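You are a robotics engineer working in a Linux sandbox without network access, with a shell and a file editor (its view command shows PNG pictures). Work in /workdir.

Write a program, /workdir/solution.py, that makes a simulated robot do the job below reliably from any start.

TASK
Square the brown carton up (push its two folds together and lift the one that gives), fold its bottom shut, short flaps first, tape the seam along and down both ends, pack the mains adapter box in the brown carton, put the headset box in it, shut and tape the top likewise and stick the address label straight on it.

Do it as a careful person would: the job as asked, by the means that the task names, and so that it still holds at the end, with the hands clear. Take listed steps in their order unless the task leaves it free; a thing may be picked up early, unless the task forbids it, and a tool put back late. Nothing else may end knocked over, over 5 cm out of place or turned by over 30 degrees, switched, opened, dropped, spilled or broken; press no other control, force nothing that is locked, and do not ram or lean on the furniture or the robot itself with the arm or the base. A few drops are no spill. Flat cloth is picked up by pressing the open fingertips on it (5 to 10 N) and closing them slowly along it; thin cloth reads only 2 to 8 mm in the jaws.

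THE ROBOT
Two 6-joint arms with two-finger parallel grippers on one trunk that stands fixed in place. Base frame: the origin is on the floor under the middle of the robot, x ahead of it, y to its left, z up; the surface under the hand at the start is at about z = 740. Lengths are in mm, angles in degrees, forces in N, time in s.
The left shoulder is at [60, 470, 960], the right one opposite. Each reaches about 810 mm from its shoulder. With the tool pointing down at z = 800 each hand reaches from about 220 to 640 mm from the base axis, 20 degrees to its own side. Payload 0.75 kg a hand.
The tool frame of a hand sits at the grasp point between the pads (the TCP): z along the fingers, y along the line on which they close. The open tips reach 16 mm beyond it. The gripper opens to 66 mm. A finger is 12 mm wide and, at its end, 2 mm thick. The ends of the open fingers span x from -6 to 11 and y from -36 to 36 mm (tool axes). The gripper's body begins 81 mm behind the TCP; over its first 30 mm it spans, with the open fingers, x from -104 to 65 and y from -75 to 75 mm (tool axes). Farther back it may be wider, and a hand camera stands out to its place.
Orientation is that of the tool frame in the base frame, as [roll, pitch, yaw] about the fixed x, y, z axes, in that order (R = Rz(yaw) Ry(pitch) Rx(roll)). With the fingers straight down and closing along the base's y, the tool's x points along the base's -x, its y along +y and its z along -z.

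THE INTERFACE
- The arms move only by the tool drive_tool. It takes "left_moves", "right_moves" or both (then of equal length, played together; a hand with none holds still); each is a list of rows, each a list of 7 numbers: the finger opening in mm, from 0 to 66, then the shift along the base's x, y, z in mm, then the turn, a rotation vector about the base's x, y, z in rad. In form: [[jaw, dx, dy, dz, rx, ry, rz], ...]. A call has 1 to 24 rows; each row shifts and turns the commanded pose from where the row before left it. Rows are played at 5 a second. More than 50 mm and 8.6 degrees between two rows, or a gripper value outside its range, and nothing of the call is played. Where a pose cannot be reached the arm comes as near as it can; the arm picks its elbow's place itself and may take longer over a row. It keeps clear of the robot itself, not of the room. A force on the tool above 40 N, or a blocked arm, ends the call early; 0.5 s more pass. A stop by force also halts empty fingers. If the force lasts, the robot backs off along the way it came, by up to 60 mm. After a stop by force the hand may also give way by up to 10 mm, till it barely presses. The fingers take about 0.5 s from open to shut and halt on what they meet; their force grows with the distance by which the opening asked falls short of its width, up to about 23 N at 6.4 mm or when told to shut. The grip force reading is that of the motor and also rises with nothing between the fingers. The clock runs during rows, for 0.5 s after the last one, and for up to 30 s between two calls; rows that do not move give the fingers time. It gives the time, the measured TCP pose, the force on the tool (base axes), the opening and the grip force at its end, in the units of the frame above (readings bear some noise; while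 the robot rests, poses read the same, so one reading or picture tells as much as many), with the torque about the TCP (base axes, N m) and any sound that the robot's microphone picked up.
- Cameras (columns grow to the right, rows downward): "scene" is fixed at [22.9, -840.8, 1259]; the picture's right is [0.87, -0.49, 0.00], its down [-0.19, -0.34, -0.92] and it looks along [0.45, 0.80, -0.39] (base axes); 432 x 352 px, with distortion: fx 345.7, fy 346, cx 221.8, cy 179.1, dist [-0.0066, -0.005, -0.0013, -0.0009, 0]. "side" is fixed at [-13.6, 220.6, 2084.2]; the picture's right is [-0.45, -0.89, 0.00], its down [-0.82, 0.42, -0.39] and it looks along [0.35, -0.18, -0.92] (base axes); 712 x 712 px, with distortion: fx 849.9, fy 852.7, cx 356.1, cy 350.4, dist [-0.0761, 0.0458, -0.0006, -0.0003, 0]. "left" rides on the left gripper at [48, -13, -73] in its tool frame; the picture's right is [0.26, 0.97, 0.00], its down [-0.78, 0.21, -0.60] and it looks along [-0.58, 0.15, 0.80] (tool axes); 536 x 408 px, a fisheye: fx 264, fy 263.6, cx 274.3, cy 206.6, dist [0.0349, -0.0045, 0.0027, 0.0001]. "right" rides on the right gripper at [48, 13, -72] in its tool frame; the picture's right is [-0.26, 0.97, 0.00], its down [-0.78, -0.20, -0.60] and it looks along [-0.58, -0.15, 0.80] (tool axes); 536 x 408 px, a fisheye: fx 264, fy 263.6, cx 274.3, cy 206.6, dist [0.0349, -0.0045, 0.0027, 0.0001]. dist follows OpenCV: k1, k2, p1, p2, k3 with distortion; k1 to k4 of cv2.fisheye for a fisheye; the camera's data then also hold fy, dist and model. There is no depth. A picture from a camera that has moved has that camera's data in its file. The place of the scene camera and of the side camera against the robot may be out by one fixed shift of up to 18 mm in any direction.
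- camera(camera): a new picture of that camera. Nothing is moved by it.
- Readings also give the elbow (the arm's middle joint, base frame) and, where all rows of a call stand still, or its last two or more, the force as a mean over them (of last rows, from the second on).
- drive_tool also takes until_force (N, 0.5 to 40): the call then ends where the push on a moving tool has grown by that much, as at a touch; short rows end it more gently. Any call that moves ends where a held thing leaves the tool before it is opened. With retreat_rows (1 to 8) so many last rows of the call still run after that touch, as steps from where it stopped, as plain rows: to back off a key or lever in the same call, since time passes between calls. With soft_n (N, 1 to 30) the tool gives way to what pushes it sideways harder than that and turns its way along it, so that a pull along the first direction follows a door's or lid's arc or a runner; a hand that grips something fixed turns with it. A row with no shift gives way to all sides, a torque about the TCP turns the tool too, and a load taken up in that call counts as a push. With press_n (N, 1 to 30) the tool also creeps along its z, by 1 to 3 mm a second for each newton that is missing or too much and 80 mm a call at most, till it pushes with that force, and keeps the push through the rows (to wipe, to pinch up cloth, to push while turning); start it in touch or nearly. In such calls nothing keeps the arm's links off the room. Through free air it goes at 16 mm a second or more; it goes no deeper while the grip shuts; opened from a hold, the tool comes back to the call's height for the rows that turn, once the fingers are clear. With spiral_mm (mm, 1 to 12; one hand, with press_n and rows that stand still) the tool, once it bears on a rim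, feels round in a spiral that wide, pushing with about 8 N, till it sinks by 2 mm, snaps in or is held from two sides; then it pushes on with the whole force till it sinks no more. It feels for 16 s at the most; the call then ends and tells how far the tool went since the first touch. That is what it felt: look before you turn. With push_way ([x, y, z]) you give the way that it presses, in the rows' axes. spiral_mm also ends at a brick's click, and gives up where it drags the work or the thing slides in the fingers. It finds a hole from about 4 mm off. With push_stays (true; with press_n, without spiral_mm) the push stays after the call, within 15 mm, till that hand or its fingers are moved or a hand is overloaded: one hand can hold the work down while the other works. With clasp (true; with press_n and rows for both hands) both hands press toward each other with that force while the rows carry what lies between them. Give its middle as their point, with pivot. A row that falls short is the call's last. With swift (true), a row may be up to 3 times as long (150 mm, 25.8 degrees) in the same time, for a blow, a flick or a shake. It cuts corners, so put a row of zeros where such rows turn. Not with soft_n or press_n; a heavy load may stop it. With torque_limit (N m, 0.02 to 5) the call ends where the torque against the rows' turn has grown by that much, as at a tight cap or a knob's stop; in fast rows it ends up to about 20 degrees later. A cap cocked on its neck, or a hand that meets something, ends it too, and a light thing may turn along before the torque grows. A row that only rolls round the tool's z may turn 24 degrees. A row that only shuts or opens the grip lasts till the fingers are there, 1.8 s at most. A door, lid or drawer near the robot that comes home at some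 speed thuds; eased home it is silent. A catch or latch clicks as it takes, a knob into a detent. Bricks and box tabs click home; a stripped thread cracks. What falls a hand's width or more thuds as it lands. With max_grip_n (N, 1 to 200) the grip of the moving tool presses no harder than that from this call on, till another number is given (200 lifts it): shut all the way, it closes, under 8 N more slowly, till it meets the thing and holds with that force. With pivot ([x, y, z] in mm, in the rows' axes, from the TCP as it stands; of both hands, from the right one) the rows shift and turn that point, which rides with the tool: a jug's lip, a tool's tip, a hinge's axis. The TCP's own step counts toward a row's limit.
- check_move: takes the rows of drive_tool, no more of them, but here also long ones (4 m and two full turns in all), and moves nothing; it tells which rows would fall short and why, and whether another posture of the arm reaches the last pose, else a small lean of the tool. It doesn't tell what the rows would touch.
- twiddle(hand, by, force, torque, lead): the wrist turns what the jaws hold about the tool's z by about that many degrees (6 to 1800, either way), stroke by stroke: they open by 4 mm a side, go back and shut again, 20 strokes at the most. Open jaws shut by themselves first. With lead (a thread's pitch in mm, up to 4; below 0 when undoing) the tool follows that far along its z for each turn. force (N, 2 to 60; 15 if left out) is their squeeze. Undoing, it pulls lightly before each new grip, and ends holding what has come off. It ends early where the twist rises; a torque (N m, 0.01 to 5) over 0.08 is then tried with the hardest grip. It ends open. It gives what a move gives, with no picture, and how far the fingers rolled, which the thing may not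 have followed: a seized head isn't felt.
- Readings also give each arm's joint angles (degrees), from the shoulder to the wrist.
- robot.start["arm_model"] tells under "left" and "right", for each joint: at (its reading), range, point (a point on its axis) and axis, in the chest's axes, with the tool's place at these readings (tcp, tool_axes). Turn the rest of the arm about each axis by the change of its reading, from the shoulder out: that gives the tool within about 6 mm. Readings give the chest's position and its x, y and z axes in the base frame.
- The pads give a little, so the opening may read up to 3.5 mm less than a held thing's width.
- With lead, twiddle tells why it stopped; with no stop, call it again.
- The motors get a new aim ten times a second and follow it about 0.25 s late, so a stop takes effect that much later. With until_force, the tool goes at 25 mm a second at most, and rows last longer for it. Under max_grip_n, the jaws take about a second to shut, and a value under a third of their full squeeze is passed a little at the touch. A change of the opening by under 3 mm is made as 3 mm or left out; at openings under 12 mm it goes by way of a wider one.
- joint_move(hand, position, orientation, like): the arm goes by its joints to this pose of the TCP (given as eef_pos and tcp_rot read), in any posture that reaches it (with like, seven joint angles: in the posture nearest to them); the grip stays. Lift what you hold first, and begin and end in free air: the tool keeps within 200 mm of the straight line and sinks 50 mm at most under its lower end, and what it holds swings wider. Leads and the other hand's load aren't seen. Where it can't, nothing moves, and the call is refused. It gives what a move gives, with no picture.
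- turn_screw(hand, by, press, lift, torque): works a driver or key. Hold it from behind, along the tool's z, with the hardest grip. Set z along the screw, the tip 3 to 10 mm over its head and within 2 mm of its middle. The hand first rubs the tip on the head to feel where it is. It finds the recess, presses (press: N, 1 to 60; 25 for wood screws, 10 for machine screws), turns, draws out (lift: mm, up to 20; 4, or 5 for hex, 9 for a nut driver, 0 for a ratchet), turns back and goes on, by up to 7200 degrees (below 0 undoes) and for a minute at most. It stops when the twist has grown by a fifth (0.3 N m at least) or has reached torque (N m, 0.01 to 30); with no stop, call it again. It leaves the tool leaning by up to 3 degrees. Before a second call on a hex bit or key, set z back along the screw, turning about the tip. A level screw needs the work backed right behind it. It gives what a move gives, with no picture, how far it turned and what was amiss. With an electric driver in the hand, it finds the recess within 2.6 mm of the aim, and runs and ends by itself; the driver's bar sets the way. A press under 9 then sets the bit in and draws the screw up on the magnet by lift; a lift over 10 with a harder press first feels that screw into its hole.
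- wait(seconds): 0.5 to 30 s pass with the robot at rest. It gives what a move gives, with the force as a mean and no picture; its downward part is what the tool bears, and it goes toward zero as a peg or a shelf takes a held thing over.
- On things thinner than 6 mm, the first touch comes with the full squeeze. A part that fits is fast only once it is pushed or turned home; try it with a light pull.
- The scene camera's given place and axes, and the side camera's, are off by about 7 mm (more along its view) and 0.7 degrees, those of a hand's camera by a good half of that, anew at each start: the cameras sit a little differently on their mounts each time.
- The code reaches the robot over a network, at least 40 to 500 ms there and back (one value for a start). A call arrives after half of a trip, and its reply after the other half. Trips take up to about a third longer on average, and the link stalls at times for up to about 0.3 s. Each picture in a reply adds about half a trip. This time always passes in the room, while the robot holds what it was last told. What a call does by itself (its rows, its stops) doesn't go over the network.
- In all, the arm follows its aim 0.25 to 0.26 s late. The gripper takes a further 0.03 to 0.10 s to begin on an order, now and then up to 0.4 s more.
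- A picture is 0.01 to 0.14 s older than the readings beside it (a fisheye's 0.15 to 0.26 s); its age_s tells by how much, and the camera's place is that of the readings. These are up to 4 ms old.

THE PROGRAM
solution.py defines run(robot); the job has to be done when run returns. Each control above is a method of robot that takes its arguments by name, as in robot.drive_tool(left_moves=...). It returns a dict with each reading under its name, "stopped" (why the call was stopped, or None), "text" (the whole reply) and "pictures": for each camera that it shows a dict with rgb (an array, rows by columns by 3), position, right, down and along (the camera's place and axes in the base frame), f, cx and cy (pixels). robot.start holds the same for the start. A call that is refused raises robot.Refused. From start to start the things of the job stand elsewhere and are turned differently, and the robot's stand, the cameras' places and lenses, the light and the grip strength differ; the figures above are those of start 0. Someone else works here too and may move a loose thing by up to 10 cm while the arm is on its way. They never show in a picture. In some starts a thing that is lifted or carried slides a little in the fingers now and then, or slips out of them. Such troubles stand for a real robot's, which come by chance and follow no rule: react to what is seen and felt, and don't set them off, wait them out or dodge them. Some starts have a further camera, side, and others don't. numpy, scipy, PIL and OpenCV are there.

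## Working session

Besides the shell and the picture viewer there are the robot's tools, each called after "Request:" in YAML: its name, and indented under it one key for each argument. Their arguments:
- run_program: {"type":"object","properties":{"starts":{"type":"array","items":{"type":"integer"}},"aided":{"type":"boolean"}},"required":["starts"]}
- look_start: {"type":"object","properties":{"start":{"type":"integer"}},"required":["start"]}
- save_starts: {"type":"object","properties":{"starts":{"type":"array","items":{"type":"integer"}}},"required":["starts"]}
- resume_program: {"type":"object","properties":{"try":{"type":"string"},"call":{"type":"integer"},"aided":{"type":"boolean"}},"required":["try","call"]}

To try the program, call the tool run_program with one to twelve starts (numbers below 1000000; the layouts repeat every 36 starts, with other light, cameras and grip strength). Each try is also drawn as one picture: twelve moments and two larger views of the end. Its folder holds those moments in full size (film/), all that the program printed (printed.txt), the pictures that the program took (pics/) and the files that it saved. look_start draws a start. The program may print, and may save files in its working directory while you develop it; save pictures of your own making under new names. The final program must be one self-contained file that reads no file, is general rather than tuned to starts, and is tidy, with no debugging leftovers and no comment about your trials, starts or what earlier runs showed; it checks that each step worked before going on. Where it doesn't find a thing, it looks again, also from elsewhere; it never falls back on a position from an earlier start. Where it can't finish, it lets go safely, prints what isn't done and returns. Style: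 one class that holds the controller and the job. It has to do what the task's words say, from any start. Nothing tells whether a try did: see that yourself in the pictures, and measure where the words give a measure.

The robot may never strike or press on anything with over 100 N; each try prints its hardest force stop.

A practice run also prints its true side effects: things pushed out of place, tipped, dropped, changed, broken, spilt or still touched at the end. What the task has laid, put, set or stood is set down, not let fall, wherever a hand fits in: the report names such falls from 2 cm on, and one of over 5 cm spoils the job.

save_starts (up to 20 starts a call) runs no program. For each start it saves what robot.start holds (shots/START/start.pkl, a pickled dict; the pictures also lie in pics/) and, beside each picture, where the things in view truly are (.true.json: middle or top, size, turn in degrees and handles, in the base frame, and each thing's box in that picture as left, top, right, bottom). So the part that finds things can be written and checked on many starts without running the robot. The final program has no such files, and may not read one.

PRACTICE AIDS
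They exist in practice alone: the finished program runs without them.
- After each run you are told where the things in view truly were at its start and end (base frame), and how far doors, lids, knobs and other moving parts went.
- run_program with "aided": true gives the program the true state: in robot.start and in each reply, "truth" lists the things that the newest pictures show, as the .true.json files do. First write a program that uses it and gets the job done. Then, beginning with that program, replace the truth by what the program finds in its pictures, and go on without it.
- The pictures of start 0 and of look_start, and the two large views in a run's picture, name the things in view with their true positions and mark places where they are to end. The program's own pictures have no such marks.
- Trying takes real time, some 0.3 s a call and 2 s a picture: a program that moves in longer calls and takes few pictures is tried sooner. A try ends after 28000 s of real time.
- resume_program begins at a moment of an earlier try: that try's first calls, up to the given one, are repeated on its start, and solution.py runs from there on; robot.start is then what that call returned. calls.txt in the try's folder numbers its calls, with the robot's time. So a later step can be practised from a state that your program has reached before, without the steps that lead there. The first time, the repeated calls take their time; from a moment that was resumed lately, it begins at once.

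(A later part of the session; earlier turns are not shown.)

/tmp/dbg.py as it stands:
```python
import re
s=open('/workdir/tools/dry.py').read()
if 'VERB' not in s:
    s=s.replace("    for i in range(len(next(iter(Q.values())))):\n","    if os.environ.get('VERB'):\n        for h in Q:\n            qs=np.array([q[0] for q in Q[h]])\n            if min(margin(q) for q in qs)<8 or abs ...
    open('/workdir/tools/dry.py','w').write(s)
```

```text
truly, at the start (base frame, mm): brown carton middle [471.0, -62.0, 742.0], turned -88.0 degrees; mains adapter box middle [308.0, 115.0, 758.0], turned 91.0 degrees; brown carton inside top [427.0, -63.0, 818.0], turned -88.0 degrees; headset box middle [404.0, 240.0, 756.0], turned 153.0 degrees; address label middle [583.0, 140.0, 815.0], turned -76.0 degrees; brown carton front bottom flap middle [383.0, -65.0, 742.0], turned to 0.0 degrees (shut 90.0, open 0.0); brown carton left bottom flap middle [385.0, -30.0, 748.0], turned to 0.0 degrees (shut 90.0, open 0.0); brown carton back bottom flap middle [389.0, -215.0, 751.0], turned to 0.0 degrees (shut 90.0, open 0.0); brown carton right bottom flap middle [394.0, -250.0, 744.0], turned to -0.0 degrees (shut 90.0, open 0.0); brown carton left wall middle [470.0, -27.0, 748.0], turned to 2.0 degrees (shut 90.0, open 0.0); brown carton back wall middle [478.0, -211.0, 751.0], turned to 178.0 degrees (shut 90.0, open 0.0); label feeder middle [608.0, 146.0, 777.0], turned -76.0 degrees; brown carton right wall middle [479.0, -247.0, 744.0], turned to 2.0 degrees (shut 90.0, open 0.0); brown carton left top flap middle [555.0, -23.0, 748.0], turned to 0.0 degrees (shut 90.0, open 0.0); brown carton front top flap middle [560.0, -58.0, 742.0], turned to 0.0 degrees (shut 90.0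, open 0.0); brown carton back top flap middle [566.0, -208.0, 751.0], turned to 0.0 degrees (shut 90.0, open 0.0)
truly, at the end (base frame, mm): brown carton middle [302.0, -137.0, 866.0], turned -46.0 degrees; mains adapter box middle [302.0, 303.0, 758.0], turned 177.0 degrees; brown carton inside top [357.0, -84.0, 911.0], turned -46.0 degrees; headset box middle [404.0, 240.0, 756.0], turned 153.0 degrees; address label middle [583.0, 140.0, 815.0], turned -76.0 degrees; brown carton left bottom flap middle [306.0, -32.0, 913.0], turned to 90.0 degrees (shut 90.0, open 0.0); blue tape gun middle [396.0, -145.0, 1063.0], turned -133.0 degrees; brown carton front bottom flap middle [329.0, -111.0, 917.0], turned to 90.3 degrees (shut 90.0, open 0.0); brown carton back bottom flap middle [386.0, -59.0, 917.0], turned to 90.3 degrees (shut 90.0, open 0.0); brown carton left wall middle [280.0, -4.0, 866.0], turned to 89.0 degrees (shut 90.0, open 0.0); brown carton back wall middle [414.0, -32.0, 866.0], turned to 91.0 degrees (shut 90.0, open 0.0); brown carton right bottom flap middle [409.0, -137.0, 913.0], turned to 90.0 degrees (shut 90.0, open 0.0); brown carton front top flap middle [303.0, -136.0, 778.0], turned to 2.0 degrees (shut 90.0, open 0.0); brown carton right wall middle [436.0, -165.0, 866.0], turned to 89.0 degrees (shut 90.0, open 0.0); brown carton right top flap middle [436.0, -165.0, 781.0], turned to -0.9 degrees (shut 90.0, open 0.0); label feeder middle [608.0, 146.0, 777.0], turned -76.0 degrees
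truly, parts that move: brown carton front bottom flap turns from 90 (shut) to 0 (open) degrees: 0 at the start, -10.8 to 90.3 on the way, 90.3 at the end; brown carton left bottom flap turns from 90 (shut) to 0 (open) degrees: 0 at the start, -0.4 to 104.3 on the way, 90 at the end; brown carton back bottom flap turns from 90 (shut) to 0 (open) degrees: 0 at the start, -0.1 to 90.3 on the way, 90.3 at the end; brown carton right bottom flap turns from 90 (shut) to 0 (open) degrees: -0 at the start, -0.3 to 104.8 on the way, 90 at the end; brown carton left wall turns from 90 (shut) to 0 (open) degrees: 2 at the start, 2 to 135 on the way, 89 at the end; brown carton back wall turns from 90 (shut) to 0 (open) degrees: 178 at the start, 45 to 178 on the way, 91 at the end; brown carton right wall turns from 90 (shut) to 0 (open) degrees: 2 at the start, 2 to 135 on the way, 89 at the end; brown carton left top flap turns from 90 (shut) to 0 (open) degrees: 0 at the start, 0 to 0 on the way, 0 at the end
FAIL shut and tape the bottom RuntimeError('the roller does not meet the carton')
FAIL shut and tape the bottom RuntimeError('the roller does not meet the carton')
FAIL shut and tape the bottom RuntimeError('the roller does not meet the carton')
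FAIL shut and tape the bottom RuntimeError('the roller does not meet the carton')
given up

start 93: the program ran to its end; ended at 793 s after 485 calls; force stops 0; side effects: mo carton back bottom is still touched; mo gun is still touched; picture: runs/089_start93/film.png
truly, at the start (base frame, mm): brown carton middle [332.0, -115.0, 742.0], turned -52.0 degrees; mains adapter box middle [267.0, 100.0, 758.0], turned 13.0 degrees; brown carton inside top [297.0, -142.0, 818.0], turned -52.0 degrees; headset box middle [315.0, 214.0, 756.0], turned 143.0 degrees; address label middle [446.0, 229.0, 815.0], turned -109.0 degrees; brown carton back wall middle [425.0, -232.0, 751.0], turned to 178.0 degrees (shut 90.0, open 0.0); brown carton right wall middle [447.0, -260.0, 744.0], turned to 2.0 degrees (shut 90.0, open 0.0); brown carton back bottom flap middle [355.0, -287.0, 751.0], turned to 0.0 degrees (shut 90.0, open 0.0); brown carton back top flap middle [495.0, -177.0, 751.0], turned to 0.0 degrees (shut 90.0, open 0.0); brown carton right bottom flap middle [380.0, -312.0, 744.0], turned to -0.0 degrees (shut 90.0, open 0.0); brown carton right top flap middle [513.0, -207.0, 744.0], turned to -0.0 degrees (shut 90.0, open 0.0); brown carton front bottom flap middle [262.0, -170.0, 742.0], turned to 0.0 degrees (shut 90.0, open 0.0); brown carton left wall middle [310.0, -87.0, 748.0], turned to 2.0 degrees (shut 90.0, open 0.0); brown carton front top flap middle [401.0, -59.0, 742.0], turned to 0.0 degrees (shut 90.0, open 0.0); brown carton left bottom flap middle [243.0, -140.0, 748.0], turned to 0.0 degrees (shut 90.0, open 0.0); brown carton left top flap middle [377.0, -34.0, 748.0], turned to 0.0 degrees (shut 90.0, open 0.0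)
truly, at the end (base frame, mm): brown carton middle [290.0, -146.0, 866.0], turned -40.0 degrees; mains adapter box middle [322.0, 325.0, 758.0], turned 178.0 degrees; brown carton inside top [339.0, -87.0, 911.0], turned -40.0 degrees; headset box middle [561.0, 325.0, 756.0], turned -2.0 degrees; address label middle [446.0, 229.0, 815.0], turned -109.0 degrees; brown carton back bottom flap middle [365.0, -59.0, 917.0], turned to 90.3 degrees (shut 90.0, open 0.0); blue tape gun middle [220.0, 5.0, 1052.0], turned -74.0 degrees; brown carton back wall middle [389.0, -29.0, 866.0], turned to 90.7 degrees (shut 90.0, open 0.0); brown carton left bottom flap middle [283.0, -41.0, 913.0], turned to 90.0 degrees (shut 90.0, open 0.0); brown carton front bottom flap middle [314.0, -117.0, 917.0], turned to 90.3 degrees (shut 90.0, open 0.0); brown carton left wall middle [254.0, -16.0, 866.0], turned to 89.3 degrees (shut 90.0, open 0.0); brown carton right bottom flap middle [397.0, -135.0, 913.0], turned to 90.0 degrees (shut 90.0, open 0.0); brown carton right wall middle [426.0, -159.0, 866.0], turned to 89.3 degrees (shut 90.0, open 0.0); brown carton left top flap middle [254.0, -16.0, 781.0], turned to 0.0 degrees (shut 90.0, open 0.0); brown carton front top flap middle [290.0, -146.0, 778.0], turned to 0.9 degrees (shut 90.0, open 0.0); brown carton right top flap middle [426.0, -159.0, 781.0], turned to -0.1 degrees (shut 90.0, open 0.0)
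truly, parts that move: brown carton back wall turns from 90 (shut) to 0 (open) degrees: 178 at the start, 45 to 178 on the way, 90.7 at the end; brown carton right wall turns from 90 (shut) to 0 (open) degrees: 2 at the start, 2 to 135 on the way, 89.3 at the end; brown carton back bottom flap turns from 90 (shut) to 0 (open) degrees: 0 at the start, 0 to 90.3 on the way, 90.3 at the end; brown carton back top flap turns from 90 (shut) to 0 (open) degrees: 0 at the start, -2 to 3 on the way, 2.3 at the end; brown carton right bottom flap turns from 90 (shut) to 0 (open) degrees: -0 at the start, -0.4 to 107.6 on the way, 90 at the end; brown carton right top flap turns from 90 (shut) to 0 (open) degrees: -0 at the start, -0.1 to -0 on the way, -0.1 at the end; brown carton front bottom flap turns from 90 (shut) to 0 (open) degrees: 0 at the start, -9.6 to 90.3 on the way, 90.3 at the end; brown carton left wall turns from 90 (shut) to 0 (open) degrees: 2 at the start, 2 to 135 on the way, 89.3 at the end
FAIL shut and tape the bottom RuntimeError('the roller does not meet the carton')
FAIL shut and tape the bottom RuntimeError('the roller does not meet the carton')
FAIL shut and tape the bottom RuntimeError('the roller does not meet the carton')
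FAIL shut and tape the bottom RuntimeError('the roller does not meet the carton')
given up

start 84: the program ran to its end; ended at 803 s after 485 calls; force stops 0; side effects: none; picture: runs/089_start84/film.png
truly, at the start (base frame, mm): brown carton middle [469.0, -239.0, 742.0], turned -99.0 degrees; mains adapter box middle [393.0, 15.0, 758.0], turned 46.0 degrees; brown carton inside top [425.0, -232.0, 818.0], turned -99.0 degrees; headset box middle [401.0, 141.0, 756.0], turned 1.0 degrees; address label middle [528.0, 111.0, 815.0], turned -96.0 degrees; brown carton back wall middle [447.0, -387.0, 751.0], turned to 178.0 degrees (shut 90.0, open 0.0); brown carton back top flap middle [534.0, -400.0, 751.0], turned to 0.0 degrees (shut 90.0, open 0.0); brown carton back bottom flap middle [359.0, -373.0, 751.0], turned to 0.0 degrees (shut 90.0, open 0.0); brown carton left wall middle [475.0, -204.0, 748.0], turned to 2.0 degrees (shut 90.0, open 0.0); brown carton front top flap middle [557.0, -252.0, 742.0], turned to 0.0 degrees (shut 90.0, open 0.0); brown carton front bottom flap middle [382.0, -225.0, 742.0], turned to 0.0 degrees (shut 90.0, open 0.0); brown carton left top flap middle [559.0, -217.0, 748.0], turned to 0.0 degrees (shut 90.0, open 0.0); brown carton left bottom flap middle [391.0, -191.0, 748.0], turned to 0.0 degrees (shut 90.0, open 0.0); leaflet middle [761.0, -268.0, 873.0], turned -101.0 degrees; label feeder middle [554.0, 108.0, 777.0], turned -96.0 degrees; blue tape gun middle [457.0, -643.0, 769.0], turned -6.0 degrees
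truly, at the end (base frame, mm): brown carton middle [434.0, -40.0, 792.0], turned -40.0 degrees; mains adapter box middle [418.0, -125.0, 765.0], turned -40.0 degrees; brown carton inside top [384.0, -99.0, 748.0], turned -40.0 degrees; headset box middle [337.0, -54.0, 763.0], turned -40.0 degrees; address label middle [365.0, -120.0, 845.0], turned -130.0 degrees; brown carton back top flap middle [358.0, -128.0, 843.0], turned to 90.2 degrees (shut 90.0, open 0.0); brown carton right top flap middle [440.0, -145.0, 839.0], turned to 89.9 degrees (shut 90.0, open 0.0); brown carton back wall middle [333.0, -157.0, 792.0], turned to 89.2 degrees (shut 90.0, open 0.0); brown carton front top flap middle [409.0, -70.0, 843.0], turned to 90.2 degrees (shut 90.0, open 0.0); brown carton left top flap middle [326.0, -52.0, 839.0], turned to 89.9 degrees (shut 90.0, open 0.0); brown carton right wall middle [469.0, -170.0, 792.0], turned to 90.8 degrees (shut 90.0, open 0.0); brown carton back bottom flap middle [358.0, -128.0, 742.0], turned to 90.0 degrees (shut 90.0, open 0.0); brown carton left wall middle [297.0, -27.0, 792.0], turned to 90.8 degrees (shut 90.0, open 0.0); brown carton left bottom flap middle [326.0, -52.0, 745.0], turned to 89.7 degrees (shut 90.0, open 0.0); brown carton front bottom flap middle [409.0, -70.0, 742.0], turned to 90.0 degrees (shut 90.0, open 0.0); label feeder middle [554.0, 108.0, 777.0], turned -96.0 degrees
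truly, parts that move: brown carton back wall turns from 90 (shut) to 0 (open) degrees: 178 at the start, 45 to 178 on the way, 89.2 at the end; brown carton back top flap turns from 90 (shut) to 0 (open) degrees: 0 at the start, -10.6 to 90.3 on the way, 90.2 at the end; brown carton back bottom flap turns from 90 (shut) to 0 (open) degrees: 0 at the start, 0 to 90.3 on the way, 90 at the end; brown carton left wall turns from 90 (shut) to 0 (open) degrees: 2 at the start, 2 to 135 on the way, 90.8 at the end; brown carton front top flap turns from 90 (shut) to 0 (open) degrees: 0 at the start, -9.7 to 90.3 on the way, 90.2 at the end; brown carton front bottom flap turns from 90 (shut) to 0 (open) degrees: 0 at the start, -6.1 to 90.3 on the way, 90 at the end; brown carton left top flap turns from 90 (shut) to 0 (open) degrees: 0 at the start, 0 to 108.8 on the way, 89.9 at the end; brown carton left bottom flap turns from 90 (shut) to 0 (open) degrees: 0 at the start, -0.1 to 106.6 on the way, 89.7 at the end
The job is done.

start 45: the program ran to its end; ended at 867 s after 499 calls; force stops 0; side effects: none; picture: runs/089_start45/film.png
truly, at the start (base frame, mm): brown carton middle [492.0, -193.0, 742.0], turned -80.0 degrees; mains adapter box middle [487.0, 9.0, 758.0], turned 175.0 degrees; brown carton inside top [448.0, -201.0, 818.0], turned -80.0 degrees; headset box middle [435.0, 109.0, 756.0], turned -176.0 degrees; address label middle [578.0, 130.0, 815.0], turned -78.0 degrees; brown carton left bottom flap middle [402.0, -173.0, 748.0], turned to 0.0 degrees (shut 90.0, open 0.0); brown carton front bottom flap middle [404.0, -208.0, 742.0], turned to 0.0 degrees (shut 90.0, open 0.0); brown carton left wall middle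 [486.0, -159.0, 748.0], turned to 2.0 degrees (shut 90.0, open 0.0); brown carton back bottom flap middle [429.0, -356.0, 751.0], turned to 0.0 degrees (shut 90.0, open 0.0); brown carton left top flap middle [570.0, -145.0, 748.0], turned to 0.0 degrees (shut 90.0, open 0.0); brown carton back wall middle [517.0, -341.0, 751.0], turned to 178.0 degrees (shut 90.0, open 0.0); brown carton right bottom flap middle [439.0, -390.0, 744.0], turned to -0.0 degrees (shut 90.0, open 0.0); brown carton front top flap middle [580.0, -179.0, 742.0], turned to 0.0 degrees (shut 90.0, open 0.0); brown carton back top flap middle [604.0, -327.0, 751.0], turned to 0.0 degrees (shut 90.0, open 0.0); label feeder middle [604.0, 135.0, 777.0], turned -78.0 degrees
truly, at the end (base frame, mm): brown carton middle [461.0, -32.0, 792.0], turned -45.0 degrees; mains adapter box middle [444.0, -121.0, 765.0], turned 135.0 degrees; brown carton inside top [407.0, -86.0, 748.0], turned -45.0 degrees; headset box middle [361.0, -42.0, 763.0], turned -44.0 degrees; address label middle [388.0, -113.0, 845.0], turned -135.0 degrees; brown carton back top flap middle [383.0, -117.0, 843.0], turned to 90.2 degrees (shut 90.0, open 0.0); brown carton right top flap middle [460.0, -141.0, 839.0], turned to 89.9 degrees (shut 90.0, open 0.0); brown carton back wall middle [356.0, -144.0, 792.0], turned to 92.0 degrees (shut 90.0, open 0.0); brown carton left top flap middle [357.0, -35.0, 839.0], turned to 89.9 degrees (shut 90.0, open 0.0); brown carton front top flap middle [434.0, -59.0, 843.0], turned to 90.2 degrees (shut 90.0, open 0.0); brown carton right wall middle [487.0, -167.0, 792.0], turned to 88.0 degrees (shut 90.0, open 0.0); brown carton back bottom flap middle [383.0, -117.0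, 742.0], turned to 90.0 degrees (shut 90.0, open 0.0); brown carton left wall middle [329.0, -9.0, 792.0], turned to 88.0 degrees (shut 90.0, open 0.0); brown carton left bottom flap middle [357.0, -35.0, 745.0], turned to 89.7 degrees (shut 90.0, open 0.0); brown carton front bottom flap middle [434.0, -59.0, 742.0], turned to 90.0 degrees (shut 90.0, open 0.0); label feeder middle [604.0, 135.0, 777.0], turned -77.0 degrees
truly, parts that move: brown carton left bottom flap turns from 90 (shut) to 0 (open) degrees: 0 at the start, -0.9 to 108.9 on the way, 89.7 at the end; brown carton front bottom flap turns from 90 (shut) to 0 (open) degrees: 0 at the start, -8 to 90.3 on the way, 90 at the end; brown carton left wall turns from 90 (shut) to 0 (open) degrees: 2 at the start, 2 to 135 on the way, 88 at the end; brown carton back bottom flap turns from 90 (shut) to 0 (open) degrees: 0 at the start, 0 to 90.3 on the way, 90 at the end; brown carton left top flap turns from 90 (shut) to 0 (open) degrees: 0 at the start, 0 to 114.2 on the way, 89.9 at the end; brown carton back wall turns from 90 (shut) to 0 (open) degrees: 178 at the start, 45 to 178 on the way, 92 at the end; brown carton right bottom flap turns from 90 (shut) to 0 (open) degrees: -0 at the start, -0 to 107.1 on the way, 89.7 at the end; brown carton front top flap turns from 90 (shut) to 0 (open) degrees: 0 at the start, -10.3 to 90.3 on the way, 90.2 at the end
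The job is done.
```

```bash
cd /workdir; ls runs | tail -20; cat tools/lg.sh; cat solution.py; wc -l src/main.py
```

```text
088_start42
088_start48
088_start50
088_start57
088_start59
088_start67
088_start71
088_start94
089_start103
089_start107
089_start130
089_start45
089_start49
089_start72
089_start74
089_start78
089_start84
089_start86
089_start93
089_start95
#!/bin/bash
# lg.sh RUN from_t to_t [exclude regex]
awk -v a=$2 -v b=$3 '$1>=a && $1<=b' /workdir/runs/$1/log.txt | grep -v -E " ck |calib|plan ${4:+|$4}" | sed "s/array//g; s/('attempt'[^)]*), //; s/RuntimeError//; s/\. / /g; s/\.\]/]/g; s/  */ /g; s/\[ /[/g; s/ \]/]/g; s/, ('move'.*)\]/]/; s/bb90 fb90 lb90 rb90/B/; s/mains adapter box/ADP/g; s/headset box/HDS/g; s/tilt 0//" | cut -c1-${W:-210}
import sys; sys.path.insert(0,'/workdir/tools')
from dbg import *
def run(robot):
    d=Dbg(robot,2400); d.trace=('push_folds','drag_motion','fold_long_flaps','tape_motion','fold_short_flaps','stand_motion','square_motion','lay_label','pull_label','flip_motion','carry_motion','pack_motion','take_box','take_gun','put_gun_back','splay_motion'); d.pics=('fold_long_flaps','tape_motion'); d.go(most=4)
1606 src/main.py
```

```bash
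cd /workdir; grep -n "def \|^class " src/main.py
```

```text
16:def vec(*values):
20:def sin(angle):
24:def cos(angle):
28:def cross(a, b):
32:def norm(v):
36:def unit(v):
40:def heading(yaw):
44:def lean(toward, tilt):
49:def rot(axis, angle):
55:def rotvec(matrix):
59:def frame(z, x):
66:def wrap(angle, period=360):
70:def grid(*axes):
74:def disc(x, y, radius, *levels):
78:def placed(points, place, z):
123:class Packer:
126:    def __init__(self, robot):
145:    def links(hand, q):
157:    def tool(self, hand, q=None):
161:    def joints(self, hand):
164:    def fingertip(self, hand):
168:    def gap(self, hand):
171:    def margin(self, hand, q):
175:    def solve(self, hand, point, axes, part, like=None):
196:    def command(self, hand, q, push):
200:        def torques(point, force):
220:    def pose(point, axes, jaw, force=NOUGHT, part=TIP):
224:    def shifted(self, hand, shift, jaw=None):
228:    def lag(self, hand):
235:    def note(self, reply):
239:    def resync(self, hand):
244:    def anchor(self, hand, waypoint):
252:    def play(self, paths, **options):
266:    def row(self, hand, q, jaw, push):
275:    def move(self, left=None, right=None, step=30, turn=6, **options):
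301:    def both(self, waypoint, stages, **options):
305:    def ease(self, *hands):
309:    def swing(self, left=None, right=None):
327:    def arch(self, hand, goal):
330:        def curve(height):
333:        def cost(height):
339:    def settle(self):
342:    def rest_pose(self, hand):
346:    def expect(condition, trouble):
352:    def hand_points(self, hand, q, jaw):
360:    def clearances(self, points, with_carton=False):
383:    def imagine(self, hand, waypoint, like):
391:    def rehearse(self, motion, limit=math.inf, ignore=(), with_carton=False, beside=None, parking=math.inf):
409:    def choose(self, options, motion, dislike=lambda option: 0, **rehearsal):
421:    def assume(self, carton, top):
434:    def at(self, a, b, z):
439:    def set_up_camera(self, hand):
449:    def viewpoint(self, hand, target, yaw, tilt, distance, roll=0):
457:    def snap(self, *hands):
466:    def develop(self, hand, rgb, read):
479:    def colour(view, name):
481:        def vivid(strength, least):
504:    def eye(self, view, error=np.zeros(12)):
511:    def remounted(self, hand, error):
518:    def project(points, eye, wobble=np.zeros(6)):
523:    def outlines(parts, pixels):
535:    def coverage(self, views, parts):
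543:    def edges(self, view, parts, pixels, reach):
572:    def fit(self, views, shape, guess, spread, reaches=(24, 14, 8, 5, 4, 4), eye=None, wobble=1):
607:    def locate(self, views, shape, guesses, spread, tries=3):
613:    def blobs(self, views, colour, z, least, most):
629:    def carton_shape(self, carton):
653:    def thing_shape(name, place, floor=TABLE):
661:    def find(self, name, views, near=None, floor=TABLE):
663:        def shape(place):
682:    def calibrate(self, views):
684:        def shape(values):
687:        def eye(view, values):
706:    def find_flat_carton(self, views):
707:        def shape(place):
715:    def map_table(self, views):
741:    def survey(self):
763:    def viewpoints(self, hands, target, distance, tilt, change=0):
772:    def fit_carton(self, views, skew=2, long=2, short=2):
786:    def look_at_carton(self, hands=HANDS, **doubt):
799:    def glance(self, hands=HANDS, **doubt):
807:    def look_for(self, name, hand):
820:    def close_in(self, name, hand, hover):
830:    def drag_motion(self, shift):
836:        def press(hand, share, up=0, down=0, pull=0):
843:        def drive(*stages, step):
854:    def push_folds(self, twist, height=2.5, force=13):
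860:        def at_fold(hand, skew, push, out=0, up=0):
869:        def span():
893:    def stand_motion(self, grasp, to=None):
899:        def lying(angle):
903:        def raised(angle):
906:        def grip(point, axes, jaw, back=0):
927:    def square_motion(self, to):
929:        def pinch(hand, middle, yaw, skew, jaw, up=0, out=0):
950:    def fold_short_flaps(self, to):
952:        def on_flap(hand, carton, fold, jaw, tilt=0, radius=46, up=0, centred=False):
974:    def on_long_flap(self, side, a, fold, radius):
978:    def pinch_long_flap(self, side, fold, jaw, roll, down=0, back=0):
983:    def fold_long_flaps(self):
986:        def over_short_flaps(z, jaw, a, back=0):
990:        def on_far_flap(fold, up=0, force=0):
994:        def on_near_flap(fold, up=0, force=0):
998:        def pinch(side, *stages, step=8):
1001:        def take(side):
1008:        def bend(side, *folds):
1051:    def astride_seam(self, a, z, force=0, b=0):
1057:    def gun_grip(pitch, u=-40, depth=0):
1061:    def at_gun(self, twist, jaw, up=0, tip=0, tilt=0):
1069:    def gun_twist(self):
1070:        def motion(twist):
1076:    def take_gun(self):
1093:    def measure_grip(self):
1095:        def grip(values):
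1099:        def shape(values):
1108:    def put_gun_back(self):
1117:    def roller(self, a, z, pitch, forward=0, down=0, b=6):
1125:    def tape_motion(self):
1129:        def roll(*stages, step):
1133:        def feel(axis, *stages):
1142:        def from_afar(a, b, z, force=0):
1170:    def carry_motion(self, to):
1172:        def clasp(hand, place, z, out, force=0):
1186:    def flip_motion(self):
1188:        def clasp(hand, z, roll, out, force=0, pitch=14):
1206:    def splay_motion(self):
1208:        def pinch(hand, fold, jaw, back=0, force=0):
1222:    def at_box(self, name, place, z, jaw, more=0):
1230:    def pick_motion(self, name, place):
1234:    def box_grasp(self, name):
1241:    def pick_cost(self, name, **rehearsal):
1246:    def take_box(self, name):
1255:    def park_motion(self, name, place):
1262:    def pack_motion(self, name):
1264:        def inside(a, z, jaw, more=0):
1277:    def on_label(point, yaw, pitch, twist, jaw):
1282:    def at_feeder(self, twist, back, up, jaw):
1287:    def pull_label(self, twist):
1295:    def lay_label(self, twist):
1297:        def held(rise, pitch, jaw=0, up=0, back=0):
1301:        def finger(a, z, force=0, jaw=0):
1320:    def settle_on(self, name, options, motion, best, scale, **rehearsal):
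1324:    def places(self, ys, *yaws):
1327:    def plan_opening(self, **rehearsal):
1329:        def motion(option):
1339:    def fold_grasp(self):
1343:    def plan_standing(self, shift, **rehearsal):
1344:        def motion(place):
1352:    def make_plan(self):
1354:        def closing(place):
1362:        def bottom(place):
1366:        def packing(place):
1375:        def top(place):
1388:    def parking_place(self, name, room):
1390:        def is_free(place):
1403:    def park(self, name, place):
1409:    def clear_the_way(self):
1422:    def open_carton(self):
1437:    def stand_carton(self):
1446:    def square_carton(self):
1451:    def shut_short_flaps(self, place):
1456:    def tape_tint(self, views, points):
1467:    def inspect_tape(self):
1479:    def shut_and_tape(self):
1492:    def turn_over(self):
1499:    def open_mouth(self):
1503:    def is_packed(self, name):
1508:    def pack(self, name):
1519:    def label_grasp(self):
1521:        def dislike(twist):
1526:    def stick_label(self):
1536:    def withdraw(self):
1557:    def recover(self):
1562:    def finish(self):
1568:    def attempt(self, name, step):
1576:    def steps(self):
1592:    def run(self):
1605:def run(robot):
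```

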